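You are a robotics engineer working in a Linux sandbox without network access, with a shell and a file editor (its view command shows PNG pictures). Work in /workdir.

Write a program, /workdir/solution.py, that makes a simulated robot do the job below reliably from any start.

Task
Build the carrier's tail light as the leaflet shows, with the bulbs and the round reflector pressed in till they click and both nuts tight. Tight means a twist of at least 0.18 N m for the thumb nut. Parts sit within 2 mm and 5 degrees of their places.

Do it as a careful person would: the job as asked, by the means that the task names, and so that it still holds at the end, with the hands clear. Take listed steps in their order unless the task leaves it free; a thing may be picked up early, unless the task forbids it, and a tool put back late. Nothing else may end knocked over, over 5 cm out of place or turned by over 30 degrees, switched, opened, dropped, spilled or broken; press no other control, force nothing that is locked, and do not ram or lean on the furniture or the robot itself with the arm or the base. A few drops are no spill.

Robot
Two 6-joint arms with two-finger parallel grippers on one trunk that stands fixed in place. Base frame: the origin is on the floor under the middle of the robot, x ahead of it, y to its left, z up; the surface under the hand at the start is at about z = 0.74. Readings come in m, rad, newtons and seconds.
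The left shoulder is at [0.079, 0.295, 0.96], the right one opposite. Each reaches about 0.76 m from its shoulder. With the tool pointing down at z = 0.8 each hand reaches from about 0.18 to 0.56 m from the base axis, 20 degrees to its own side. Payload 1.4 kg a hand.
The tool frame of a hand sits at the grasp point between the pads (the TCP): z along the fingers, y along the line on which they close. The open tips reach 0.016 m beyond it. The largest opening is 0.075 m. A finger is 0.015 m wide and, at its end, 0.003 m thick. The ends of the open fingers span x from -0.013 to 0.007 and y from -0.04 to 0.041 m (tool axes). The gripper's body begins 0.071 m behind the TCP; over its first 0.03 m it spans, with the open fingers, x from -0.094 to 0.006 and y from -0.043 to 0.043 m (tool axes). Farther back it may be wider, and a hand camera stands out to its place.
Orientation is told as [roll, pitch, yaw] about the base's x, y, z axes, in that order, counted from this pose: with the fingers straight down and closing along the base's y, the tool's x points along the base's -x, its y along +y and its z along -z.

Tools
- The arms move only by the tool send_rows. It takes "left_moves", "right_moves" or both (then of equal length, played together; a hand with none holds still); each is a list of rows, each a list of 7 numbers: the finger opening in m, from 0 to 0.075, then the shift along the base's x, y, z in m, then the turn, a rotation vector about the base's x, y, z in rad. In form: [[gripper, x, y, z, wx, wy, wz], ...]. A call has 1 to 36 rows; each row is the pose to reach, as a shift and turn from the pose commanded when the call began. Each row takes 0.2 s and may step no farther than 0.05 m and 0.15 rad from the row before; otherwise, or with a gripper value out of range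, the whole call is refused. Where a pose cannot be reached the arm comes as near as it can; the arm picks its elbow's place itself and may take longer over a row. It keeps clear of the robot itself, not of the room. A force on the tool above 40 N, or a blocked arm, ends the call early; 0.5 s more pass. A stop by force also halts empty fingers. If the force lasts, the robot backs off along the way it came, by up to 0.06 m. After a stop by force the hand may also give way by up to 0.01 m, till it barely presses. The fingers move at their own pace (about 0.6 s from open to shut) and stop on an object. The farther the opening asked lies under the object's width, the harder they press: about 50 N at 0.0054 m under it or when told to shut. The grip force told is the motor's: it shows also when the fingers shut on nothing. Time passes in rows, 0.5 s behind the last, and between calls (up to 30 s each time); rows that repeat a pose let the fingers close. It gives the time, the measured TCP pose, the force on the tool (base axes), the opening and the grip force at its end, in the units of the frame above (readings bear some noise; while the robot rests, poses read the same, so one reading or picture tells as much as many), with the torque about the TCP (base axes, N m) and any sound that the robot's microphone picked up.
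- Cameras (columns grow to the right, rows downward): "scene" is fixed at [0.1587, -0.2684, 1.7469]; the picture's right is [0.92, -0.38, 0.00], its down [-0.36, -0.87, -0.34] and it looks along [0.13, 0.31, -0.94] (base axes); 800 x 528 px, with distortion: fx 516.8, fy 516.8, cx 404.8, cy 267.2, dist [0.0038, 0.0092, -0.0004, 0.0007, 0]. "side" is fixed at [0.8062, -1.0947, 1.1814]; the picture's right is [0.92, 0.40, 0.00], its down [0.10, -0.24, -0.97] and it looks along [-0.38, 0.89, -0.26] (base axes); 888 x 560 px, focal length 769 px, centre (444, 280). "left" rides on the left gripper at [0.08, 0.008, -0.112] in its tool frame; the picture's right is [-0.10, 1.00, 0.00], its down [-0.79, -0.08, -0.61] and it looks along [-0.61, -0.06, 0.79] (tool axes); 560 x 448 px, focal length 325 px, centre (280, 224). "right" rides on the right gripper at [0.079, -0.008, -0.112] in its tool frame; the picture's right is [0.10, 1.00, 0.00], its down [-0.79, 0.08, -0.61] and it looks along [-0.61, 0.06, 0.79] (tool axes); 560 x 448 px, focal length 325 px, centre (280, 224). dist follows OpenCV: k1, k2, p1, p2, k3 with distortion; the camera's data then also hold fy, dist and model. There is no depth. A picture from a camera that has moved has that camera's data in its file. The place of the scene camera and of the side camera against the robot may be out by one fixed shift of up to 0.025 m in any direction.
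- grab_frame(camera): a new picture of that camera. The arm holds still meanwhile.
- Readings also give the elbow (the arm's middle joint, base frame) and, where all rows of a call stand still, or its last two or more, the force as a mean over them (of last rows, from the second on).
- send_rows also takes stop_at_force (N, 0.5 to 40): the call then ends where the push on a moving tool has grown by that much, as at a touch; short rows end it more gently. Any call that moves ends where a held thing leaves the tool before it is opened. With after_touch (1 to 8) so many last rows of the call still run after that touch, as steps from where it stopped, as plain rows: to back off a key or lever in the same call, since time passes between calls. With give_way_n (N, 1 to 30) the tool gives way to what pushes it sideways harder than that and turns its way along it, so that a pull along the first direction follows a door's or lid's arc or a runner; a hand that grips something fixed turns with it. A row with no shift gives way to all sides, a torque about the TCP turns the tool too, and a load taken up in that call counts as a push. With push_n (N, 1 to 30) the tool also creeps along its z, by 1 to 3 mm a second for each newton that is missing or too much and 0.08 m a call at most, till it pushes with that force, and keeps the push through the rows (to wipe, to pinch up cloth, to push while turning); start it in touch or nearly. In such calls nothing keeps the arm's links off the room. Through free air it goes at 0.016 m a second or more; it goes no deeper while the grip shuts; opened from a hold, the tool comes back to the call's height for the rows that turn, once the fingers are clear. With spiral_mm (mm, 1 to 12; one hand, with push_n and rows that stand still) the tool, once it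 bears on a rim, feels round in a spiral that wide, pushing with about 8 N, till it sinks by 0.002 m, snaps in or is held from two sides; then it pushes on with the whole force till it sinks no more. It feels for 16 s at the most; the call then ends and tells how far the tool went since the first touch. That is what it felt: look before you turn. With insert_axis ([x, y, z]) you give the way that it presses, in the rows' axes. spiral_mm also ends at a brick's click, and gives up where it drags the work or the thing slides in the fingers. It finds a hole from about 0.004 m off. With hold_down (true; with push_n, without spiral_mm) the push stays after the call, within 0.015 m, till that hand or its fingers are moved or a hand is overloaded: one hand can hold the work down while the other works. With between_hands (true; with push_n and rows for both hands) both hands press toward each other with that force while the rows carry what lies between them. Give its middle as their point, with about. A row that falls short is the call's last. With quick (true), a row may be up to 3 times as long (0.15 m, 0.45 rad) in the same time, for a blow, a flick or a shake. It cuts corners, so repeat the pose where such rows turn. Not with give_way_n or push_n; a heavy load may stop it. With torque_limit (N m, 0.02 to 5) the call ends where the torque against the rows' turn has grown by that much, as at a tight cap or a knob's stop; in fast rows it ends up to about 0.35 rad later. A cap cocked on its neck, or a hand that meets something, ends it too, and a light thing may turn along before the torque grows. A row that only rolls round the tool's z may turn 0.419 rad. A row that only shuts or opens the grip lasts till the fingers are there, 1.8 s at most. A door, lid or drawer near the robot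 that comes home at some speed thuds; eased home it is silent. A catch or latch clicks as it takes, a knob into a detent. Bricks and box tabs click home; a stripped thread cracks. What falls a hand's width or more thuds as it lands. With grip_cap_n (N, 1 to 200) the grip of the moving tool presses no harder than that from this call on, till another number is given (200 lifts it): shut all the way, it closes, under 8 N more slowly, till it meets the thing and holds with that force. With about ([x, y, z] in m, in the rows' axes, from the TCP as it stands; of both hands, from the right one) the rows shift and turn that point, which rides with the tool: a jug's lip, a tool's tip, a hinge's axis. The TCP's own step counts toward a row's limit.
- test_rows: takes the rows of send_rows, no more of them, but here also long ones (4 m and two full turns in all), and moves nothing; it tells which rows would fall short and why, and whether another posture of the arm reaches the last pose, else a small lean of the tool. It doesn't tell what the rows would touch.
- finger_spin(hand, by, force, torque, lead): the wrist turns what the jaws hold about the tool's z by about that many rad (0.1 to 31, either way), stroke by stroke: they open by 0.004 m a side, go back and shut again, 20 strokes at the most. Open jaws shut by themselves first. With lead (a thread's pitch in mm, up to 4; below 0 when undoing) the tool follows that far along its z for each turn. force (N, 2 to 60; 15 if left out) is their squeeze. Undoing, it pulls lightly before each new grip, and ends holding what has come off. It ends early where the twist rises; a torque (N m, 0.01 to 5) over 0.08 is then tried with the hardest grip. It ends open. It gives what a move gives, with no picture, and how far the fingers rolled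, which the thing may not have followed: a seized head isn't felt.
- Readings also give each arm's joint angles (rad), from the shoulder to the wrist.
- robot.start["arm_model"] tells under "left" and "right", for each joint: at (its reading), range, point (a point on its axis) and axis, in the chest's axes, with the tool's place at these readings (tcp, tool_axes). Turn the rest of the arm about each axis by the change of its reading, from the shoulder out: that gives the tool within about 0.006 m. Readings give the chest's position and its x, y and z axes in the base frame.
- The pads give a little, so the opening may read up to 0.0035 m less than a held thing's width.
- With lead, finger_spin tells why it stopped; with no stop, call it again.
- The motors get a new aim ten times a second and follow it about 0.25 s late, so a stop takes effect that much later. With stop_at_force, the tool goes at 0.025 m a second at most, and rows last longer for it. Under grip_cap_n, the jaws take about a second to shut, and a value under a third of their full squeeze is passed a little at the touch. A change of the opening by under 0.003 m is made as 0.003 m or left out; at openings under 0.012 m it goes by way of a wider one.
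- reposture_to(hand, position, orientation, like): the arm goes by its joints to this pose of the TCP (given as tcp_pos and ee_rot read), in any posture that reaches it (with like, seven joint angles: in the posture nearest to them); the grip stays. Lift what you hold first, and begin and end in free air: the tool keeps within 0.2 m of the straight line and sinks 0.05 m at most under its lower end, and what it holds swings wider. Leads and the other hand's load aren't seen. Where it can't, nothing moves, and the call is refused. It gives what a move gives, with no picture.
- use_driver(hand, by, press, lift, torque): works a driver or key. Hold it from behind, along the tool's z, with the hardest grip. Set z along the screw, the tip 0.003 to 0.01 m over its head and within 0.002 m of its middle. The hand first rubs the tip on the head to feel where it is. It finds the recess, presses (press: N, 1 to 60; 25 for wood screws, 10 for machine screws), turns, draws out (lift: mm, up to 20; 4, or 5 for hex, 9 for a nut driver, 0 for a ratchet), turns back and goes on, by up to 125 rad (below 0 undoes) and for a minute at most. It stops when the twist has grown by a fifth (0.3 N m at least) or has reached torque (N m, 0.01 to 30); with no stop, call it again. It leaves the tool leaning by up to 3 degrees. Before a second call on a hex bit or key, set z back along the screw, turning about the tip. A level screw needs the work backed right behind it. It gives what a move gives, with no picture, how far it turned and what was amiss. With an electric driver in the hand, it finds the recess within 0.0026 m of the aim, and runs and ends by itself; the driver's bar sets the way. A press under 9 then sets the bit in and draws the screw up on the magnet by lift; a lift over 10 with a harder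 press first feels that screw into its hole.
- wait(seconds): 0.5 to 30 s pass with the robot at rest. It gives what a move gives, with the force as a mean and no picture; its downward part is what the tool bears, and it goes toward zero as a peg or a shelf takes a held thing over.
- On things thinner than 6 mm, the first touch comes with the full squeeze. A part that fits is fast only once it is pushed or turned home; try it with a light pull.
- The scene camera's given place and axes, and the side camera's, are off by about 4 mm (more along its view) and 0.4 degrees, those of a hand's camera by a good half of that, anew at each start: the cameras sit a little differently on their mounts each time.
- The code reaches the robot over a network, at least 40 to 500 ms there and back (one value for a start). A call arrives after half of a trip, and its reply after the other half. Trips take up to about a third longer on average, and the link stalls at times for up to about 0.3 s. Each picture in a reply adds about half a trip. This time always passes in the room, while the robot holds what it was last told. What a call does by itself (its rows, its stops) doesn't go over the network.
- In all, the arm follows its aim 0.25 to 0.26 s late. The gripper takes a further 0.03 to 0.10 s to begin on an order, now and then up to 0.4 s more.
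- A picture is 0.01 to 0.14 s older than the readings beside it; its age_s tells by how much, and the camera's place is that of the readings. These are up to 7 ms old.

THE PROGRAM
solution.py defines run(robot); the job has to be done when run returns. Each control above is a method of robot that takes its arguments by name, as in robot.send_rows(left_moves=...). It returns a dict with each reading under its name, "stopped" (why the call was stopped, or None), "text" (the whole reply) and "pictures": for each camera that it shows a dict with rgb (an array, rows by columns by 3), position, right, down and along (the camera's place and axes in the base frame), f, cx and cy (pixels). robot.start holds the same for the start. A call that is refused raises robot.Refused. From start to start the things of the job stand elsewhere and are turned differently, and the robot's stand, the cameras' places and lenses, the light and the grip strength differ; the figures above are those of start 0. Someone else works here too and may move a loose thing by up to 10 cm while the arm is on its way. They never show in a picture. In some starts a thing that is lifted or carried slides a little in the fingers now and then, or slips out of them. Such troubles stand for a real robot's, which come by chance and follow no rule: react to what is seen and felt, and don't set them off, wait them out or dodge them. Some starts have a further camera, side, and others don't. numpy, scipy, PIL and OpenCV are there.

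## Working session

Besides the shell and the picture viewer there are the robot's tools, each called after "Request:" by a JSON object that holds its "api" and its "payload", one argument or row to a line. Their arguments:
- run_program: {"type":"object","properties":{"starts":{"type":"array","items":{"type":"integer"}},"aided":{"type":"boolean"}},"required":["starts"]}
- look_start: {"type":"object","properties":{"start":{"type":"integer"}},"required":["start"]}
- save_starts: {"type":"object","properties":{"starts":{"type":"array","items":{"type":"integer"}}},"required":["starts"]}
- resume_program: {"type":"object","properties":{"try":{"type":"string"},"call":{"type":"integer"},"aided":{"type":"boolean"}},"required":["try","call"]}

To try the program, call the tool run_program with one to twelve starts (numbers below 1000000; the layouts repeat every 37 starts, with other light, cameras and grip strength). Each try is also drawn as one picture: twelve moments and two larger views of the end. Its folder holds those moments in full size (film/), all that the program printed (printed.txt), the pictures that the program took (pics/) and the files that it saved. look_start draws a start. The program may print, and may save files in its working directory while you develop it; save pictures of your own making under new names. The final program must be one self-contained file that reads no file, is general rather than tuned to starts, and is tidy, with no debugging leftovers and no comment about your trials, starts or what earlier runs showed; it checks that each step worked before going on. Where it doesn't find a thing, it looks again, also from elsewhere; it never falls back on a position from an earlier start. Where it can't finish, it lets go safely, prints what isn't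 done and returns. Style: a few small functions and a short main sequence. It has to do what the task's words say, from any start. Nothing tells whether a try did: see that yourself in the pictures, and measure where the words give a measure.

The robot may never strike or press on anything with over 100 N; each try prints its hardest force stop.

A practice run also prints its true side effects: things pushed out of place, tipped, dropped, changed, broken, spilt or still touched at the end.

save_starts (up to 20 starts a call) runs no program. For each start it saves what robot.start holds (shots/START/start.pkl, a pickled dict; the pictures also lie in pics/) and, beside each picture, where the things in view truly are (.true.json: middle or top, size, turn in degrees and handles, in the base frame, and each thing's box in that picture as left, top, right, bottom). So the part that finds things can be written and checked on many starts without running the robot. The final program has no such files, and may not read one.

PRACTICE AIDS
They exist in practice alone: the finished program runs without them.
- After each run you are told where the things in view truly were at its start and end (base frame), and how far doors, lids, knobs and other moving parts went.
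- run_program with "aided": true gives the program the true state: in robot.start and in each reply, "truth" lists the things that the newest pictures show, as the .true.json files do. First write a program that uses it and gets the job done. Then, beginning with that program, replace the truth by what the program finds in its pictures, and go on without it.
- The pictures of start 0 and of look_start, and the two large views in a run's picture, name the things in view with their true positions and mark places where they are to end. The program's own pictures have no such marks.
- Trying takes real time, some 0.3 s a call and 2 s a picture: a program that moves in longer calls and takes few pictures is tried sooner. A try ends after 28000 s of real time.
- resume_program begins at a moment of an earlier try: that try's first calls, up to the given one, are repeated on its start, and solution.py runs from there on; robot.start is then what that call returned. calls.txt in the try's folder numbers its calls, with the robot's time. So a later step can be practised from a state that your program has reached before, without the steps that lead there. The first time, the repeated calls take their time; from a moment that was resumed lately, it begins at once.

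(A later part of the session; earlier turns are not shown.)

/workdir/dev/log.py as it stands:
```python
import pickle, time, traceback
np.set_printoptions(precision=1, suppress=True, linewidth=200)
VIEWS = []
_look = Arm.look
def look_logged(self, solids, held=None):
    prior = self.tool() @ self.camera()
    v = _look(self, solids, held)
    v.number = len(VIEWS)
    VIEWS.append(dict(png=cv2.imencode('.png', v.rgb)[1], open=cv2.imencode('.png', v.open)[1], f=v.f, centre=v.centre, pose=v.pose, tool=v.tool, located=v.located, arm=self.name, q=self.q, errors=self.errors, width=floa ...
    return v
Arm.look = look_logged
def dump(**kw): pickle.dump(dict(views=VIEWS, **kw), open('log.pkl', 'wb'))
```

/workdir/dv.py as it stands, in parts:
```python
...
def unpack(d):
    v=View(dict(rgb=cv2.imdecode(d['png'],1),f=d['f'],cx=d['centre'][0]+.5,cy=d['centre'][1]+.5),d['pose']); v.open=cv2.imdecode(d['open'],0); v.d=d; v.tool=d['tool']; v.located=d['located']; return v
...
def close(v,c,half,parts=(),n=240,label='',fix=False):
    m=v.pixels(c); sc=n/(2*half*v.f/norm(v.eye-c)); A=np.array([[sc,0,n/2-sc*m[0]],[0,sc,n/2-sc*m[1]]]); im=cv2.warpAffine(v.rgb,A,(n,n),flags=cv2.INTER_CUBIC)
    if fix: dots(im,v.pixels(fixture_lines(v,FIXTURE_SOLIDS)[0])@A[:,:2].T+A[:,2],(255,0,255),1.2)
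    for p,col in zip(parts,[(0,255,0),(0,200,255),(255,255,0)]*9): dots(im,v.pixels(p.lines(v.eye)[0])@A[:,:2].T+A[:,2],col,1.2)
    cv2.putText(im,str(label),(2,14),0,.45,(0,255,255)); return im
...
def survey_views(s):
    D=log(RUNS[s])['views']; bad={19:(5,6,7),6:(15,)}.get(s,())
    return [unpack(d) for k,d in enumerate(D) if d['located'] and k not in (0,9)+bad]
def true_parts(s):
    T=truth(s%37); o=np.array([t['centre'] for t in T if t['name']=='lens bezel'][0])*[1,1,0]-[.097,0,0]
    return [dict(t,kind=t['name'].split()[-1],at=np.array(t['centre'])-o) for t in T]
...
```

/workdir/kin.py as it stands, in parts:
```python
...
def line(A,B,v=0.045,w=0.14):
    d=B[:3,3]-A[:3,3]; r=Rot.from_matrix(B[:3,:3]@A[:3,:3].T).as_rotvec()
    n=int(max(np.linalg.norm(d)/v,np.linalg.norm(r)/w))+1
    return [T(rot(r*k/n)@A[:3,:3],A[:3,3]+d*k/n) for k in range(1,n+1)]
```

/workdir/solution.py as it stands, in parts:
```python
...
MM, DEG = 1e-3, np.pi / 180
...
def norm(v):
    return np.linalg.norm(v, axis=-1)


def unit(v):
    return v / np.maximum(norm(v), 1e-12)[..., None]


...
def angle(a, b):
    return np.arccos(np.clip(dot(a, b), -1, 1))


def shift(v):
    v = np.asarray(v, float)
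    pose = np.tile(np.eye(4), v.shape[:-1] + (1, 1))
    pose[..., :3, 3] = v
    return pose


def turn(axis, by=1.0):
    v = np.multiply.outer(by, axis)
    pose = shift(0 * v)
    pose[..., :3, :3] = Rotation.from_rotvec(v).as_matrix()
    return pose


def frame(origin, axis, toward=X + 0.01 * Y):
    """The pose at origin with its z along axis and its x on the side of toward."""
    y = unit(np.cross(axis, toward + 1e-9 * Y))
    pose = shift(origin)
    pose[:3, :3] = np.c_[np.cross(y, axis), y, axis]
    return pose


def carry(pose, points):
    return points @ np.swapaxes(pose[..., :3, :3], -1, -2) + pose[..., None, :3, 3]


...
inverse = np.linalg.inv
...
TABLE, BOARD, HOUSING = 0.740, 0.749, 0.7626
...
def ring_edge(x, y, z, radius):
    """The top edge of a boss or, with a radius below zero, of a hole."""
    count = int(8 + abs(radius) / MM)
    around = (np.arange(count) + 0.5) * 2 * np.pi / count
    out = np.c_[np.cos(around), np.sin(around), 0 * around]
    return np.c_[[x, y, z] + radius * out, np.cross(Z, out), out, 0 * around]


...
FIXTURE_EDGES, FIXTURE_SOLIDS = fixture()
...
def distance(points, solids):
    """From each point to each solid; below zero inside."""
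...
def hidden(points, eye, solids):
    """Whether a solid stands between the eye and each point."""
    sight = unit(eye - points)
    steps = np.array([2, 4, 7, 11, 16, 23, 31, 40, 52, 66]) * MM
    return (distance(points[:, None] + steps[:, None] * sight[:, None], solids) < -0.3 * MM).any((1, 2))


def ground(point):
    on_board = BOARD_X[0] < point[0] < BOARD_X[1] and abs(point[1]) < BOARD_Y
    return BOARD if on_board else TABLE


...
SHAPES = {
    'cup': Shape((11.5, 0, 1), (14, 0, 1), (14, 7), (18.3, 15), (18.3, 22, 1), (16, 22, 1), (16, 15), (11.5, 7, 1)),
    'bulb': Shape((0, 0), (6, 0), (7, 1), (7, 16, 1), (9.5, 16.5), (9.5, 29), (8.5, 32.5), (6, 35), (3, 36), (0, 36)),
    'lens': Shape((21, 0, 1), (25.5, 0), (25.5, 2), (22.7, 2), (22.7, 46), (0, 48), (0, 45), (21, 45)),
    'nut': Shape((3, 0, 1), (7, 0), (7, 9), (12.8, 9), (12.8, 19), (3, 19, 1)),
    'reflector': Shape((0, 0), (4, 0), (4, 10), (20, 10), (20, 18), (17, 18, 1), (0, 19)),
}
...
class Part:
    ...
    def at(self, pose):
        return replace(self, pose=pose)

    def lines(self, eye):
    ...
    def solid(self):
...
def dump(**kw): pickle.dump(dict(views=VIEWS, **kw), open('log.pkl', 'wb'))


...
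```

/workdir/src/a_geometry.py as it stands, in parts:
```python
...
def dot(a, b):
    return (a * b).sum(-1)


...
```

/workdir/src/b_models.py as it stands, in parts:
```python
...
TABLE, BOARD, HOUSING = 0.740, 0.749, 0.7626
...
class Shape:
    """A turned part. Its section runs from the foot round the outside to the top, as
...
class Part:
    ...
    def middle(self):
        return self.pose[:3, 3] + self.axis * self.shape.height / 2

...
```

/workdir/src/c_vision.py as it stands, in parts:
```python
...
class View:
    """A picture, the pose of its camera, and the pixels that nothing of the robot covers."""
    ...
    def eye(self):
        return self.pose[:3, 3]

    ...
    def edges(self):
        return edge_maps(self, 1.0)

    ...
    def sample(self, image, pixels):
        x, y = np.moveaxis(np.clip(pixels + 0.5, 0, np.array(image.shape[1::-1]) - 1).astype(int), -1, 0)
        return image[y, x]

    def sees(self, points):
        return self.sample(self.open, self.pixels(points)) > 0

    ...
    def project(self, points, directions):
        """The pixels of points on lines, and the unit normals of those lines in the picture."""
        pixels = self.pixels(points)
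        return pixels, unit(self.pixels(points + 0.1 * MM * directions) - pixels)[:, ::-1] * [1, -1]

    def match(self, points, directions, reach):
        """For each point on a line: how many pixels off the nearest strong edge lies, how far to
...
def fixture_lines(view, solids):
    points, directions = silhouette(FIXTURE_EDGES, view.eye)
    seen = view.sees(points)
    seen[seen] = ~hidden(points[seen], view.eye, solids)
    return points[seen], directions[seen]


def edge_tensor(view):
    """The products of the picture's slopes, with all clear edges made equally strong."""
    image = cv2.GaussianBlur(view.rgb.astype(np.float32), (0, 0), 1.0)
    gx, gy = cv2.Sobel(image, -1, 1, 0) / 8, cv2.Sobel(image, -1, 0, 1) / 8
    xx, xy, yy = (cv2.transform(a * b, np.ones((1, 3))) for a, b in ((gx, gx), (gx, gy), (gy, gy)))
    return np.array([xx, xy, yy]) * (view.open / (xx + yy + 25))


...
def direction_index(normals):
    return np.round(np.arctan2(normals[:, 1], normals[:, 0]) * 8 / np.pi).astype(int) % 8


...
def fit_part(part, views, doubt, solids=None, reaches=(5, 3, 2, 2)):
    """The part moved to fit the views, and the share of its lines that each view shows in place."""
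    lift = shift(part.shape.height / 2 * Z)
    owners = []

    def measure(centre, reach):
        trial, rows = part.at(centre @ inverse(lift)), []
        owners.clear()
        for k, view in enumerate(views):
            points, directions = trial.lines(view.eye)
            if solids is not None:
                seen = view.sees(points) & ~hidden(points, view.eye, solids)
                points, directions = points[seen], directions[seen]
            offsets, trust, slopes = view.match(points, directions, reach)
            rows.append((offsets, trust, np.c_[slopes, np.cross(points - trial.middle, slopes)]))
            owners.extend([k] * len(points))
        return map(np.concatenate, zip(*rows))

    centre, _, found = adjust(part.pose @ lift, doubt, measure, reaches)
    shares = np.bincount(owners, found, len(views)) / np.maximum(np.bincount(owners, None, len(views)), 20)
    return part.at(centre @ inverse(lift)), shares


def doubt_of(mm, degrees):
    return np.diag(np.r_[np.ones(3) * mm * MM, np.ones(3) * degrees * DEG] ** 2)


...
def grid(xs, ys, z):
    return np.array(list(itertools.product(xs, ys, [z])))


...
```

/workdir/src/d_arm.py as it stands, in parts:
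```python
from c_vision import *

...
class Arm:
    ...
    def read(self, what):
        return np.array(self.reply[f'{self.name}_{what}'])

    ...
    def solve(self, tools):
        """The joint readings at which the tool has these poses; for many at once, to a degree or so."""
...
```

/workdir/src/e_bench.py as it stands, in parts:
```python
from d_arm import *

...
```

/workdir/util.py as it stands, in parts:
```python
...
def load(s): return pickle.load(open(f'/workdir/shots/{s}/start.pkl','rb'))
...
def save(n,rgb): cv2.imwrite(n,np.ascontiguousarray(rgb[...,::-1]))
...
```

View /workdir/tmp/a.png

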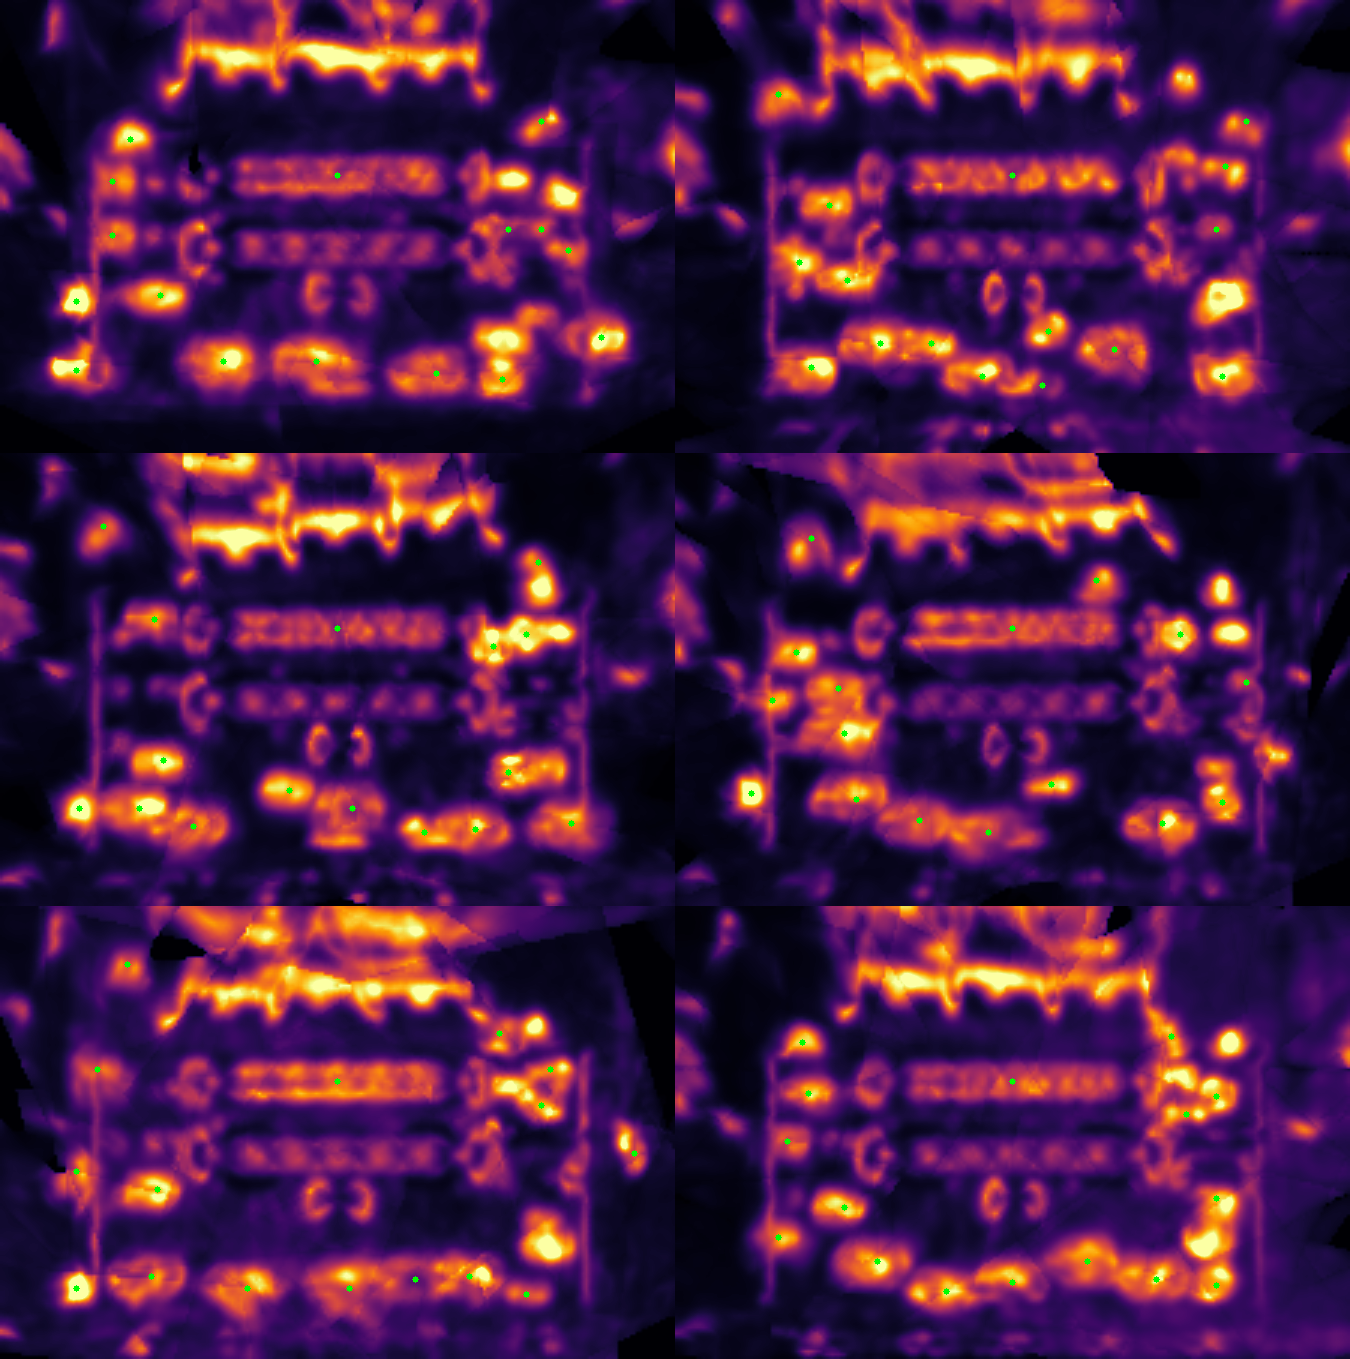

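```bash
cd /workdir && mv src/e_bench.py src/f_bench.py; mv src/d_arm.py src/e_arm.py
sed -i 's/^from c_vision import \*/from d_finding import */' src/e_arm.py; sed -i 's/^from d_arm import \*/from e_arm import */' src/f_bench.py
cat > snap.sh <<'E'
#!/bin/bash
mkdir -p /workdir/snaps/$1 && cp -r /workdir/src /workdir/dev /workdir/solution.py /workdir/snaps/$1/
E
chmod +x snap.sh; rm -f .gitignore
cat > src/d_finding.py <<'E'
from c_vision import *


# ------------------------------------------------------------------ finding the loose parts

# The tilts (degrees) at which each kind of part can rest, on the flat or across the board's edge.
RESTS = {'cup': (0, 24, 70, 180), 'bulb': (0, 90), 'lens': (0, 15, 90, 180), 'nut': (0, 90, 180),
         'reflector': (0, 25, 180)}
# Kind and colour in the order of the search, with their number and the heights at which the colour shows.
KIT = {('lens', 'red'): (3, [0.04]), ('lens', 'orange'): (1, [0.04]), ('lens', 'white'): (1, [0.04]),
       ('reflector', 'red'): (1, [0.015]), ('nut', 'brass'): (2, [0.012]), ('bulb', 'white'): (5, [0.006, 0.026]),
       ('cup', 'chrome'): (5, [0.012])}


def ramp(value, low, high):
    return np.clip((value - low) / (high - low), 0, 1)


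def colour_cue(view, colour):
    """For each pixel, how much it looks like this colour, from 0 to 1."""
    red, green, blue = np.moveaxis(view.smooth.astype(np.float32) + 5, -1, 0)
    redness, yellowness = 1 - green / red, 1 - blue / green
    if colour == 'red':
        return ramp(redness, 0.55, 0.65)
    if colour == 'orange':
        return ramp(yellowness, 0.5, 0.65) * ramp(redness, 0.2, 0.3) * ramp(redness, 0.7, 0.6)
    if colour == 'brass':
        return np.maximum(ramp(yellowness, 0.36, 0.5), ramp(yellowness - redness, 0.12, 0.2)) * ramp(redness, 0.45, 0.35)
    if colour == 'white':
        shown = view.open.astype(np.float32)
        around = cv2.blur(blue * shown, (121, 121)) / (cv2.blur(shown, (121, 121)) + 1e-3)
        return ramp(blue / (around + 1), 1.15, 1.4) * ramp(yellowness, 0.22, 0.15)
    xx, xy, yy = (cv2.GaussianBlur(part * view.strange, (0, 0), 6) for part in edge_tensor(view))
    return ramp(xx + yy - np.hypot(xx - yy, 2 * xy), 0, 0.4)


def resting(kind, place, tilt, heading):
    """The part on the ground with its middle over the place."""
    shape, axis = SHAPES[kind], np.sin(tilt) * turn(Z, heading)[:3, 0] + np.cos(tilt) * Z
    origin = place - axis * shape.height / 2
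    origin[2] = ground(place) + (shape.section @ [np.sin(tilt), -np.cos(tilt)]).max()
    return Part(kind, frame(origin, axis))


def attitudes(kind):
    for tilt in np.array(RESTS[kind]) * DEG:
        count = 1 + int(20 * np.sin(tilt) + 0.5)
        yield from ((tilt, 2 * np.pi * k / count) for k in range(count))


def worth(view, points):
    """How good the view is for each of these points; zero where it doesn't show them."""
    sight = view.eye - points
    return view.sees(points) * unit(sight)[..., 2] ** 2 / (norm(sight) + 0.1) ** 2


def best_views(views, place, solids, count=4):
    around = place + 15 * MM * np.array([0 * X, X, -X, Y, -Y])
    worths = [(worth(view, around) * ~hidden(around, view.eye, solids)).mean() for view in views]
    return [views[k] for k in np.argsort(worths)[::-1][:count] if worths[k] > 0.25 * max(worths)]


def guesses(kind, place, views, span):
    """The part at rest near the place in each attitude, where it fits the views' edges best."""
    steps = np.arange(-span, span + MM, 2 * MM)
    offsets, options = grid(steps, steps, 0), []
    for tilt, heading in attitudes(kind):
        part, total, count = resting(kind, place, tilt, heading), 0, 10
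        for view in views:
            points, directions = part.lines(view.eye)
            pixels, normals = view.project(points[::2], directions[::2])
            moved = pixels[:, None] + (view.pixels(part.middle + offsets) - view.pixels(part.middle))
            x, y = np.moveaxis(np.clip(moved + 0.5, 0, np.array(view.open.shape[::-1]) - 1).astype(int), -1, 0)
            total += view.edges[y, x, direction_index(normals)[:, None]].sum(0)
            count += view.open[y, x].sum(0, dtype=int) * 0.7 + 0.3 * len(pixels)
        score = total / count
        options.append((score.max(), part.at(shift(offsets[score.argmax()]) @ part.pose)))
    return [part for _, part in sorted(options, key=lambda option: -option[0])]


def colour_share(part, views):
    """How much of the part's coloured surface has that colour in the views."""
    low, high = (0.55, 0.85) if part.kind == 'bulb' else (0.5, 0.9)
    core = np.vstack([ring_edge(0, 0, z * part.shape.height, 0.55 * part.shape.radius)[:, :3] for z in (low, high)])
    points = carry(part.pose, core)
    shares = [view.sample(view.cue(part.colour), view.pixels(points))[view.sees(points)] for view in views]
    return np.r_[0, *shares].mean()


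def identify(kind, colour, place, views, solids, span=14 * MM):
    """The part of this kind that fits best near the place, and a score from 0 to 1."""
    views, options = best_views(views, place, solids), []
    for guess in guesses(kind, place, views, span)[:5] if views else []:
        part, share = fit_part(replace(guess, colour=colour), views, doubt_of(np.array([3, 3, 2]), 6), solids, (4, 3, 2))
        options.append((share * (1 if kind == 'cup' else ramp(colour_share(part, views), -0.1, 0.4)), part))
    return max(options, key=lambda option: option[0], default=(0, None))


def search(kind, colour, count, views, places, solids):
    """Up to that many parts of one kind and colour at the places, the likeliest first."""
    maps = []
    for height in KIT[kind, colour][1]:
        points, total, weights = places + height * Z, 0, 0.5
        for view in views:
            size = 0.55 * SHAPES[kind].radius * view.f / (view.eye[2] - BOARD - height)
            cue = cv2.GaussianBlur(view.cue(colour) * view.unknown, (0, 0), size)
            weight = worth(view, points)
            total, weights = total + weight * view.sample(cue, view.pixels(points)), weights + weight
        maps.append(total / weights)
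    promise, found = np.max(maps, 0), []
    for _ in range(2 * count + 4):
        place = places[promise.argmax()]
        if promise.max() < 0.1:
            break
        score, part = identify(kind, colour, place + 0.015 * Z, views, solids)
        found.append((score, part, promise.max()))
        promise[norm(places - place) < 0.02] = 0
        if score > 0.4:
            promise[distance(places, np.array([part.solid()]))[:, 0] < 0.012] = 0
    return sorted(found, key=lambda option: -option[0])
E
./py - <<'E'
s=open('src/c_vision.py').read()
old=s[s.index("    shares = np.bincount(owners"):s.index('def doubt_of')]
s=s.replace(old,"    return part.at(centre @ inverse(lift)), found.sum() / (len(found) + 10)\n\n\n")
s=s.replace("    owners = []\n","").replace("        owners.clear()\n","").replace("for k, view in enumerate(views):\n            points, directions = trial","for view in views:\n            points, directions = trial").replace("            owners.extend([k] * len(points))\n","")
s=s.replace("and the share of its lines that each view shows in place","and the share of its lines that they show in place")
s=s.replace("            if solids is not None:\n                seen = view.sees(points) & ~hidden(points, view.eye, solids)\n                points, directions = points[seen], directions[seen]\n",
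"            if solids is not None:\n                seen = view.sees(points) & ~hidden(points, view.eye, near)\n                points, directions = points[seen], directions[seen]\n")
s=s.replace("    lift = shift(part.shape.height / 2 * Z)\n","    lift = shift(part.shape.height / 2 * Z)\n    near = solids is not None and solids[distance(part.middle, solids) < 0.07 + part.shape.radius]\n")
open('src/c_vision.py','w').write(s)
E
cat > tmp/q4.py <<'E'
from dv import *
import functools
View.cue=functools.lru_cache(None)(colour_cue)
def explain(v,part):
    cv2.fillConvexPoly(v.unknown,cv2.convexHull(v.pixels(part.lines(v.eye)[0]).clip(-3e3,3e3).astype(np.int32)),0); cv2.polylines(v.unknown,[cv2.convexHull(v.pixels(part.lines(v.eye)[0]).clip(-3e3,3e3).astype(np.int32))],True,0,4)
ALL={}
for s in map(int,sys.argv[1:]):
    V=survey_views(s); t=time.time(); parts=[Part('bezel', shift([0.097, 0, 0.759]))]
    places=grid(np.arange(-.25,.31,.004),np.arange(-.43,.43,.004),BOARD)
    places=places[~((places[:,0]>.2)&(abs(places[:,1])<.23))&~((abs(places[:,0])<.03)&(abs(places[:,1])<.185))&~((abs(places[:,0]-.097)<.03)&(abs(places[:,1])<.185))]
    for v in V:
        v.unknown=v.open.copy(); v.strange=v.unknown; explain(v,parts[0])
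    T=true_parts(s); out=[]
    for (kind,colour),(n,_) in KIT.items():
        solids=np.array([*FIXTURE_SOLIDS,*[p.solid() for p in parts]])
        if kind=='cup':
            for v in V:
                v.strange=v.unknown.copy(); P,D=fixture_lines(v,solids)
                for a,b in zip(v.pixels(P-.003*D),v.pixels(P+.003*D)): cv2.line(v.strange,a.round().astype(int),b.round().astype(int),0,5)
        F=[f for f in search(kind,colour,n,V,places,solids) if f[1] is not None]; o=kind[:3]+':'; k=0
        for sc,p,pr in F:
            if any(norm(p.middle-q.middle)<.018 for q in parts): continue
            tt=min([t for t in T if t['kind']==kind] or [None],key=lambda t:t and norm(t['at']-p.middle))
            if k<n:
                parts.append(p); [explain(v,p) for v in V]
                o+=' %d/%d'%(sc*100,pr*100)+('(%.0f,%.0f)'%(norm(tt['at']-p.middle)*1e3,angle(p.axis,Z)/DEG-tt['tilt']) if tt else '[%d]'%(angle(p.axis,Z)/DEG))
            elif k==n: o+=' |%d/%d'%(sc*100,pr*100)
            k+=1
        out.append(o)
    print(s,round(time.time()-t,1),'  '.join(out)); ALL[s]=parts
    pickle.dump([(p.kind,p.pose,p.colour) for p in parts],open(f'tmp/parts{s}.pkl','wb')); View.cue.cache_clear()
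E
./py tmp/q4.py 0 1 6 13 19 20 > tmp/o1 2>&1 & ./py tmp/q4.py 26 27 29 33 34 36 > tmp/o2 2>&1; wait; cat tmp/o1 tmp/o2
```

```text
0 5.5 len: 83/59(1,1) 76/63(1,0) 71/65(1,0) |29/36  len: 77/63(1,1) |37/10  len: 77/68(1,2) |33/32  ref: 68/63[9]  nut: 47/93[104] 42/94[84] |30/93  bul: 74/79(1,-4) 70/73(1,5) 67/77(2,-1) 66/70(0,-0) 63/80(0,2) |62/73  cup: 72/54(1,3) 64/69(1,2) 59/70(2,-1) 41/58(11,3) 36/78(554,173) |34/56
1 4.9 len: 71/62(1,1) 68/68(2,1) 62/63(1,1) |47/25  len: 67/60(1,1) |24/11  len: 67/61(1,0) |45/38  ref: 69/48[4]  nut: 44/89[83] 42/89[72] |38/89  bul: 78/76(2,-1) 75/76(1,1) 68/75(0,-2) 68/79(1,0) 67/76(1,-1) |48/71  cup: 71/64(0,1) 62/63(1,2) 50/55(1,2) 46/54(5,15) 46/63(513,173) |42/75
6 4.9 len: 70/62(2,1) 64/68(1,1) 62/66(1,1) |31/10  len: 55/56(1,2) |21/11  len: 66/58(1,1) |33/56  ref: 69/45[20]  nut: 48/95[69] 36/94[103] |34/92  bul: 70/83(2,-3) 69/77(0,1) 65/82(1,-3) 30/79(438,2) 18/79(335,1) |18/90  cup: 69/67(0,1) 67/62(1,0) 66/69(1,1) 65/69(1,1) 46/54(122,70) |44/58
13 5.3 len: 75/72(1,1) 75/60(1,1) 70/60(1,1) |35/22  len: 68/60(1,2) |27/10  len: 68/69(1,1) |27/56  ref: 59/57[18]  nut: 45/93[87] 39/92[87] |29/92  bul: 66/83(1,-3) 23/93(106,-3) 23/87(293,-3) 20/85(73,-10) 20/84(151,-0) |19/90  cup: 72/74(0,1) 58/64(3,11) 52/62(1,-1) 46/69(141,69) 40/84(381,76) |40/58
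19 5.4 len: 81/74(1,2) 78/63(1,1) 67/57(1,1) |47/20  len: 70/60(1,2) |24/11  len: 66/74(0,2) |29/49  ref: 55/63[23]  nut: 47/90[82] 43/94[89] |40/92  bul: 69/85(0,0) 56/83(1,8) 21/89(174,-3) 21/86(159,-4) 20/86(113,-4) |20/89  cup: 74/62(1,0) 58/70(1,2) 39/78(531,166) 35/61(316,72) 31/83(466,67) |30/68
20 6.4 len: 76/55(1,1) 76/63(2,1) 70/66(1,0) |32/19  len: 72/48(1,1) |18/12  len: 67/68(1,1) |38/63  ref: 64/62[6]  nut: 43/93[88] 43/96[88] |38/96  bul: 24/94(299,-7) 23/93(456,1) 22/90(137,-81) 22/93(222,-2) 22/95(191,-80) |20/94  cup: 66/64(2,2) 65/63(0,1) 63/56(2,11) 52/75(1,2) 42/58(511,68) |41/59
26 5.3 len: 72/62(1,3) 65/55(2,1) 62/76(3,-5) |41/18  len: 62/50(2,0) |31/12  len: 70/70(0,0) |39/59  ref: 66/59[4]  nut: 33/93[82] 23/92[84] |20/93  bul: 70/78(2,2) 62/87(1,-5) 61/76(0,0) 45/75(214,5) 23/90(338,-2) |21/83  cup: 69/54(1,1) 67/53(1,0) 63/55(1,1) 56/57(4,19) 55/81(2,-2) |43/73
27 5.7 len: 76/63(1,1) 76/55(1,0) 75/64(1,1) |31/18  len: 70/63(0,2) |25/16  len: 66/72(1,1) |45/40  ref: 62/56[5]  nut: 48/91[103] 44/95[92] |41/94  bul: 71/76(1,-0) 71/77(1,-2) 70/74(1,-1) 66/76(1,-2) 65/76(1,5) |52/77  cup: 72/66(1,1) 56/51(287,79) 55/77(1,-2) 49/51(3,5) 48/72(1,-3) |40/69
29 4.8 len: 84/62(1,1) 71/60(1,1) 71/71(1,1) |41/31  len: 71/33(1,2) |23/10  len: 68/68(1,1) |35/54  ref: 67/53[21]  nut: 45/95[83] 42/91[93] |41/96  bul: 64/86(7,-84) 25/84(252,-1) 25/93(329,-2) 24/86(185,1) 22/91(436,-0) |21/88  cup: 76/71(0,1) 43/69(494,170) 42/67(550,74) 42/59(190,65) 37/63(521,78) |36/64
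33 5.4 len: 75/64(1,1) 67/68(1,1) 66/54(2,1) |24/20  len: 68/59(1,5) |24/25  len: 71/74(0,2) |36/59  ref: 75/41[22]  nut: 47/93[97] 40/92[99] |37/90  bul: 71/81(0,-2) 67/80(0,-2) 39/87(114,-82) 37/79(127,4) 21/94(420,2) |20/90  cup: 74/61(0,1) 59/62(522,57) 56/56(0,1) 53/70(466,175) 52/72(1,-1) |48/72
34 6.3 len: 77/65(0,1) 73/63(1,1) 72/66(0,1) |29/34  len: 67/65(1,1) |20/10  len: 70/75(1,1) |28/55  ref: 66/57[4]  nut: 43/93[95] 38/92[92] |30/93  bul: 78/82(4,-2) 73/79(1,-3) 73/81(0,-2) 21/86(410,2) 20/89(386,5) |20/85  cup: 70/64(1,1) 69/60(1,2) 58/86(0,-0) 57/64(1,1) 52/53(39,74) |48/72
36 6.2 len: 75/64(0,2) 73/68(1,1) 68/70(1,1) |29/30  len: 69/53(0,2) |25/12  len: 72/73(1,1) |41/68  ref: 70/53[23]  nut: 45/93[88] 43/93[78] |39/92  bul: 24/94(270,1) 24/94(427,-2) 22/91(517,1) 22/95(491,-0) 20/95(334,-82) |20/94  cup: 78/65(0,0) 69/62(1,1) 61/62(1,3) 48/69(1,-2) 45/77(516,77) |42/73
```

```bash
cd /workdir && cat > tmp/q5.py <<'E'
from dv import *
def mos(col,row,u,v): return np.array([.33-(v-451*row)/750,.45-(u-675*col)/750,.766])
N={1:[mos(0,0,533,134),mos(0,0,523,197)],6:[mos(1,0,1183,73),mos(1,0,1178,151)],20:[mos(1,1,1226,511),mos(1,1,1238,617)],29:[mos(1,2,1208,1018)],36:[mos(1,3,1229,1487),mos(1,3,1177,1520)],13:[mos(2,0,1892,138),mos(2,0,1907,178)]}
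np.set_printoptions(precision=0)
for s in N:
    V=survey_views(s); T=true_parts(s)
    W=grid(np.linspace(-.18,.06,13),np.linspace(-.32,.32,30),BOARD); W=W[distance(W,FIXTURE_SOLIDS[1:]).min(1)>.01]
    Tb=np.r_[grid(np.linspace(.15,.25,5),np.linspace(-.35,-.25,5),TABLE),grid(np.linspace(-.2,0,5),np.linspace(-.4,-.35,5),TABLE)]
    for v in V[-7:-2]:
        w=v.sample(v.smooth,v.pixels(W))[v.sees(W)]; 
        if len(w)<10: continue
        tb=v.sample(v.smooth,v.pixels(Tb))[v.sees(Tb)]; g=np.array([200,170,130])/np.median(w,0)
        o=f'{s} wood {np.median(w,0)} table {np.median(tb,0)*g if len(tb) else 0} nut'
        for P in N[s]:
            R=ring_edge(*P,.007)[:,:3]
            if v.sees(R).all(): o+=str(np.median(v.sample(v.smooth,v.pixels(R)),0)*g)
        o+=' bulb'
        for t in [t for t in T if t['kind']=='bulb'][:3]:
            R=grid(np.linspace(-.012,.012,9),np.linspace(-.012,.012,9),0)+t['at']
            if v.sees(R).all(): o+=str(np.percentile(v.sample(v.smooth,v.pixels(R)),85,axis=0)*g)
        print(o)
E
./py tmp/q5.py
```

```text
1 wood [162. 141. 112.] table [206. 203. 191.] nut bulb
1 wood [163. 145. 117.] table [176. 171. 158.] nut[164. 136.  54.][271. 215.  84.] bulb[261. 244. 217.]
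1 wood [140. 125.  98.] table [173. 165. 152.] nut[205. 163.  66.][327. 288. 150.] bulb[293. 277. 257.][313. 295. 276.]
1 wood [149. 132. 104.] table [189. 183. 172.] nut[321. 304. 186.][315. 305. 202.] bulb[298. 285. 266.][313. 300. 282.]
1 wood [161. 142. 115.] table 0 nut bulb
6 wood [164. 143. 114.] table [212. 209. 197.] nut bulb
6 wood [216. 188. 154.] table [157. 152. 139.] nut bulb[236. 230. 214.][236. 230. 213.][236. 230. 214.]
6 wood [196. 170. 138.] table [166. 163. 150.] nut[208. 159.  57.] bulb[259. 255. 239.][259. 254. 239.][259. 254. 239.]
6 wood [198. 171. 141.] table [171. 169. 152.] nut[119.  88.  37.][205. 157.  56.] bulb[258. 253. 234.][257. 253. 233.][258. 254. 234.]
6 wood [171. 151. 121.] table [170. 163. 151.] nut[191. 143.  57.][298. 283. 174.] bulb[280. 261. 236.][287. 270. 247.][263. 247. 222.]
20 wood [208. 168. 128.] table [189. 185. 172.] nut bulb
20 wood [224. 175. 134.] table [161. 162. 149.] nut[188. 146.  51.] bulb[222. 227. 204.]
20 wood [218. 174. 133.] table [161. 158. 145.] nut[150. 111.  41.][234. 220. 103.] bulb[234. 248. 238.][233. 246. 227.]
20 wood [186. 151. 117.] table [169. 163. 144.] nut bulb[267. 253. 221.]
29 wood [182. 158. 125.] table [196. 198. 186.] nut bulb
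29 wood [173. 153. 124.] table [174. 169. 154.] nut[158. 119.  46.] bulb[259. 251. 229.][260. 253. 234.]
29 wood [192. 171. 139.] table [173. 167. 152.] nut[247. 235. 141.] bulb[241. 230. 202.][248. 239. 218.][249. 238. 219.]
29 wood [190. 166. 134.] table [153. 149. 134.] nut[249. 232. 130.] bulb[236. 226. 197.][243. 232. 206.]
29 wood [206. 186. 152.] table 0 nut bulb
36 wood [166. 149. 126.] table [167. 165. 151.] nut bulb
36 wood [168. 157. 134.] table [169. 164. 147.] nut[121.  91.  33.][231. 170.  63.] bulb[274. 253. 221.][289. 272. 244.][281. 263. 236.]
36 wood [180. 166. 140.] table [167. 163. 149.] nut[156. 118.  46.][282. 261. 154.] bulb[274. 260. 234.][273. 255. 230.]
36 wood [162. 150. 126.] table [168. 163. 148.] nut[156. 114.  42.][305. 267. 137.] bulb[298. 282. 255.][285. 271. 247.]
36 wood [147. 138. 118.] table [169. 159. 142.] nut bulb[302. 281. 250.]
13 wood [188. 156. 122.] table [166. 167. 153.] nut bulb
13 wood [190. 161. 126.] table [173. 173. 157.] nut[147. 133.  99.] bulb[261. 258. 235.][268. 269. 258.][266. 263. 245.]
13 wood [208. 180. 142.] table [169. 161. 146.] nut[118.  91.  38.][246. 240. 137.] bulb[246. 239. 230.][246. 240. 231.][246. 240. 230.]
13 wood [199. 173. 136.] table [162. 155. 140.] nut[119.  87.  38.][256. 245. 128.] bulb[256. 251. 240.][256. 250. 239.]
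13 wood [156. 136. 106.] table [192. 184. 168.] nut[149. 115.  69.] bulb[309. 297. 272.]
```

```bash
cd /workdir && ./py - <<'E'
s=open('src/d_finding.py').read()
old=s[s.index("    if colour == 'brass':"):s.index("    xx, xy, yy = (cv2")]
new='''    if colour == 'brass':
        return ramp(yellowness - redness, 0.12, 0.25) * ramp(redness, 0.45, 0.35) * ramp(redness, -0.12, -0.04)
    if colour == 'white':
        width = np.ones(int(3 * size * view.f / (view.eye[2] - BOARD)), np.uint8)
        around = cv2.morphologyEx(np.where(view.open, blue, 260), cv2.MORPH_OPEN, np.outer(width, width))
        return ramp(blue / around, 1.1, 1.35) * ramp(yellowness, 0.22, 0.15)
'''
s=s.replace(old,new).replace("def colour_cue(view, colour):","def colour_cue(view, colour, size):")
s=s.replace("view.cue(part.colour)","view.cue(part.colour, part.shape.radius)").replace("view.cue(colour)","view.cue(colour, SHAPES[kind].radius)")
open('src/d_finding.py','w').write(s)
E
./py tmp/q4.py 0 1 6 13 19 20 > tmp/o1 2>&1 & ./py tmp/q4.py 26 27 29 33 34 36 > tmp/o2 2>&1; wait; cat tmp/o1 tmp/o2 | sed 's/len:.*\(len:.*\)ref/\1 ref/'
```

```text
0 6.6 len: 18/87(335,91) |18/88   ref: 68/63[9]  nut: 79/64[6] 78/44[6]  bul: 74/86(1,-4) 73/79(1,6) 67/85(2,-1) 66/77(0,-0) 63/85(0,2) |62/78  cup: 72/54(1,3) 64/69(1,2) 63/51(2,9) 59/70(2,-1) 41/58(11,3) |34/57
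1 5.5 len: 32/89(331,85) |27/90   ref: 69/48[4]  nut: 85/78[3] 49/30[86]  bul: 75/82(1,1) 68/84(1,0) 67/86(1,-1) 41/89(255,88) 40/87(223,4) |39/82  cup: 71/64(0,1) 62/63(1,2) 50/55(1,2) 46/54(5,15) 42/73(516,67) |38/64
6 5.9 len: 37/90(69,3) |31/88   ref: 69/45[20]  nut: 82/81[0] 74/56[1]  bul: 77/85(1,-1) 71/91(2,-3) 69/84(0,1) 65/88(1,-3) 39/84(363,3) |39/94  cup: 69/67(0,1) 67/62(1,0) 66/69(1,1) 65/69(1,1) 44/58(2,3) |39/54
13 6.5 len: 44/91(301,77) |43/88   ref: 59/57[18]  nut: 87/85[6] 67/61[80]  bul: 78/87(1,-2) 71/89(1,-4) 66/88(1,-3) 59/90(164,-88) 49/82(77,-5) |48/82  cup: 76/54(2,0) 72/74(0,1) 58/64(3,11) 52/62(1,-1) 48/69(141,69) |41/57
19 5.3 len: 66/85(0,2) |43/83   ref: 55/63[23]  nut: 83/81[1] 63/66[2]  bul: 69/90(0,0) 58/87(1,-0) 56/89(1,8) 39/85(204,1) 38/87(388,6) |31/86  cup: 74/62(1,0) 58/70(1,2) 47/53(2,6) 46/54(4,14) 35/61(316,72) |29/49
20 6.4 len: 34/87(284,22) |27/88   ref: 64/62[6]  nut: 83/72[5] 76/66[3]  bul: 77/84(1,-9) 72/86(2,0) 60/83(1,-3) 55/80(262,-8) 52/82(1,-7) |42/78  cup: 66/64(2,2) 65/63(0,1) 63/56(2,11) 53/50(476,54) 52/75(1,2) |45/50
26 6.4 len: 39/85(52,16) |32/87   ref: 66/59[4]  nut: 80/78[8] 80/78[1]  bul: 70/82(2,2) 64/81(2,-0) 63/82(1,1) 62/91(1,-5) 61/82(0,0) |45/80  cup: 69/54(1,1) 67/53(1,0) 63/55(1,1) 56/57(4,19) 55/81(2,-2) |32/57
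27 5.7 len: 32/92(307,90) |25/93   ref: 62/56[5]  nut: 80/55[2] 79/75[2]  bul: 71/81(1,-0) 71/90(1,-2) 65/82(1,5) 52/82(310,-4) 46/82(253,91) |43/91  cup: 72/66(1,1) 55/77(1,-2) 49/51(3,5) 48/72(1,-3) 40/70(598,61) |38/54
29 5.3 len: 41/87(321,95) |36/88   ref: 67/53[21]  nut: 84/56[6] 77/82[1]  bul: 69/89(2,-3) 67/85(1,-4) 67/89(1,-6) 64/91(7,-84) 63/87(1,-2) |43/85  cup: 76/71(0,1) 56/55(2,2) 45/51(30,2) 42/59(190,65) 41/49(626,82) |36/64
33 6.1 len: 43/90(305,95) |36/90   ref: 75/41[22]  nut: 86/70[6] 76/69[177]  bul: 74/82(1,3) 73/81(1,-0) 71/88(0,-2) 69/79(2,1) 67/87(0,-2) |61/92  cup: 74/61(0,1) 60/64(522,57) 56/56(0,1) 52/72(1,-1) 47/49(5,20) |44/84
34 6.3 len: 36/92(302,93) |32/92   ref: 66/57[4]  nut: 84/76[6] 82/74[3]  bul: 78/87(4,-2) 73/86(1,-3) 73/89(0,-2) 70/85(1,-3) 68/85(1,-2) |56/94  cup: 70/64(1,1) 69/60(1,2) 58/86(0,-0) 57/64(1,1) 52/53(39,74) |48/72
36 6.2 len: 42/91(361,90) |40/90   ref: 70/53[23]  nut: 77/83[2] 65/70[87]  bul: 76/91(1,-2) 71/86(0,-2) 69/85(0,-1) 60/85(1,-2) 48/88(339,-10) |44/93  cup: 78/65(0,0) 69/62(1,1) 61/62(1,3) 48/69(1,-2) 39/70(483,74) |31/59
```

```bash
cd /workdir && cat > tmp/prof.py <<'E'
from dv import *
import b_models
def views(s):
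    V=survey_views(s)
    if os.path.exists(f'runs/004_start{s}/log2.pkl'): V+=[unpack(d) for d in pickle.load(open(f'runs/004_start{s}/log2.pkl','rb'))['views']]
    return V
SEC={'cup':(lambda a,b,c,d,e,f,g,h:((a,0,1),(b,0,1),(b,c,1),(d,e,1),(d,22,1),(f,22,1),(f,g),(a,h,1)),[11.5,14,7,18.3,15,16,15,7]),
 'bulb':(lambda a,b,c,d,e,f,g,h,i:((0,0),(a-1,0),(a,1),(a,b,1),(c,b+h),(c,d),(e,f),(g,35.2),(3,i),(0,i)),[7,16,9.5,29,8.5,32.5,6,.5,36]),
 'lens':(lambda a,b,c,d,e,f:((21,0,1),(a,0),(a,b,1),(c,b,1),(f,d,1),(0,e),(0,45),(21,45)),[25.5,2,22.7,46,48,22.7]),
 'nut':(lambda a,b,c,d,e,f:((a,0,1),(b,0,1),(b,c,1),(d,c,1),(d,e,1),(f,e,1)),[3,6,10,12,20,3]),
 'reflector':(lambda a,b,c,d,e:((0,0),(4,0),(4,a),(b,a),(b,c,1),(d,e,1),(0,e+1)),[8,19,18,16.5,18])}
def prof(kind,inst,p=None,its=8,fix=()):
    fn,p0=SEC[kind]; p=np.array(p0 if p is None else p,float); p0=p.copy(); n=len(p)
    for it in range(its):
        sh=SHAPES[kind]=Shape(*fn(*p)); S=sh.section; dS=np.array([(np.array([c[:2] for c in fn(*(p+e))])*MM-S) for e in np.eye(n)])
        H=np.eye(n)/2**2; g=H@(p0-p); sc=[]
        for k in fix: H[k,k]+=1e9
        for I in inst:
            part,V,sol,flat=I; reach=3 if it<3 else 2
            part,share=fit_part(part,V,doubt_of(2,4),sol,(reach,2)); I[0]=part; rows=[]; sc.append(share)
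            for v in V:
                P,D=part.lines(v.eye); ok=v.sees(P)&~hidden(P,v.eye,sol); P,D=P[ok],D[ok]
                if not len(P): continue
                off,tr,sl=v.match(P,D,reach); z=(P-part.pose[:3,3])@part.axis; R=P-part.pose[:3,3]-np.outer(z,part.axis); rz=np.c_[norm(R),z]
                run=np.roll(S,-1,0)-S; t=np.clip(((rz[:,None]-S)*run).sum(-1)/(run**2).sum(-1),0,1); k=norm(S+t[...,None]*run-rz[:,None]).argmin(1); t=t[np.arange(len(k)),k][:,None]
                d=dS[:,k]*(1-t)+dS[:,(k+1)%len(S)]*t
                rows.append((off,tr/(1+(off/.7)**2),np.c_[(d[...,0]*dot(sl,unit(R))+d[...,1]*(sl@part.axis)).T,sl*MM,np.cross(P-part.middle,sl)*DEG]))
            off,w,J=map(np.concatenate,zip(*rows)); A=J.T*w@J; b=J.T*w@off; A[n:,n:]+=np.eye(6)*.05
            if flat:  # stands on the ground
                j=np.r_[np.zeros(n),0,0,1,0,0,0]; A+=np.outer(j,j)*20; b+=20*j*(ground(part.middle)-part.pose[2,3])/MM
            K=A[:n,n:]@inverse(A[n:,n:]); H+=A[:n,:n]-K@A[n:,:n]; g+=b[:n]-K@b[n:]
        p+=1.4*np.linalg.solve(H,g)
    SHAPES[kind]=Shape(*fn(*p)); print(kind,len(inst),p,'sd',np.sqrt(np.diag(inverse(H)))*3,'share %.2f'%np.mean(sc)); return p
if __name__=='__main__' or sys.argv[0].endswith('prof.py'):
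  np.set_printoptions(precision=2)
  INST={k:[] for k in SEC}
  for s in (0,33,36,13,29):
    V=views(s); T=true_parts(s); parts=[Part(*p) for p in pickle.load(open(f'tmp/parts{s}.pkl','rb'))]
    parts=[p for p in parts if p.kind in('nut','reflector','bezel') or min(norm(t['at']-p.middle) for t in T if t['kind']==p.kind)<.004]
    for p in parts[1:]:
        sol=np.array([*FIXTURE_SOLIDS,*[q.solid() for q in parts if q is not p]]); sol=sol[distance(p.middle,sol)<.08]
        W=sorted([v for v in V if v.sees(p.middle) and norm(v.eye-p.middle)<.42],key=lambda v:norm(v.eye-p.middle))[:12]
        if len(W)>1: INST[p.kind].append([p,W,sol,angle(p.axis,Z)<.17 and p.kind!='bulb'])
  ims=[]
  for k in SEC:
    prof(k,INST[k])
    print('   ',[(int(angle(I[0].axis,Z)/DEG),round(float(I[0].middle[2]-ground(I[0].middle))*1e3,1)) for I in INST[k]][:22])
    C=sorted([(angle(unit(v.eye-I[0].middle),I[0].axis),v,I[0]) for I in INST[k] for v in I[1][:4]],key=lambda c:c[0])
    for i in np.linspace(0,len(C)-1,7).astype(int): ims.append(close(C[i][1],C[i][2].middle,max(SHAPES[k].radius*1.7,.026),[C[i][2]],n=230))
  save('tmp/a.png',sheet(ims,7))
E
./py tmp/prof.py
```

```text
cup 17 [11.58 14.58  8.92 18.09 11.61 16.02 15.    0.78] sd [0.1  0.14 0.51 0.05 0.21 0.06 6.   0.38] share 0.66
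    [(0, 11.0), (0, 10.9), (0, 10.9), (25, 16.5), (0, 11.1), (0, 11.1), (24, 16.5), (0, 11.5), (0, 11.0), (0, 11.2), (22, 16.1), (0, 10.0), (0, 11.0), (0, 11.5), (74, 13.8), (1, 10.6), (2, 8.7)]
bulb 21 [ 7.43 14.77  9.24 29.07  7.43 33.11  3.94  1.38 35.53] sd [0.08 0.19 0.07 0.71 0.39 0.45 1.04 0.31 0.26] share 0.70
    [(89, 9.7), (1, 18.7), (89, 10.1), (90, 10.2), (1, 18.8), (0, 18.7), (89, 9.7), (88, 9.5), (0, 18.7), (89, 9.5), (89, 9.9), (89, 9.3), (89, 9.6), (90, 9.6), (89, 10.3), (88, 9.9), (88, 10.3), (90, 9.7), (88, 10.1), (88, 9.6), (87, 9.6)]
lens 20 [26.43  2.7  23.58 46.47 48.   22.5 ] sd [0.05 0.2  0.06 0.16 6.   0.04] share 0.79
    [(0, 24.4), (12, 29.2), (11, 29.3), (0, 24.4), (0, 24.3), (0, 24.3), (0, 23.7), (0, 24.3), (0, 24.5), (0, 24.3), (0, 24.4), (0, 24.6), (0, 23.8), (0, 23.7), (0, 24.3), (0, 24.4), (0, 23.9), (0, 24.0), (0, 24.0), (0, 24.0)]
nut 10 [ 3.6   7.16  8.05 12.2  18.78  2.98] sd [0.32 0.18 0.29 0.08 0.26 0.13] share 0.82
    [(0, 9.3), (1, 9.6), (1, 9.5), (178, 9.3), (1, 9.5), (89, 12.2), (7, 5.4), (61, 11.2), (5, 9.1), (1, 9.7)]
reflector 5 [ 9.31 20.08 18.25 17.54 18.12] sd [1.01 0.08 0.98 0.09 0.98] share 0.85
    [(0, 8.4), (24, 8.9), (25, 8.9), (4, 11.5), (23, 9.4)]
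```

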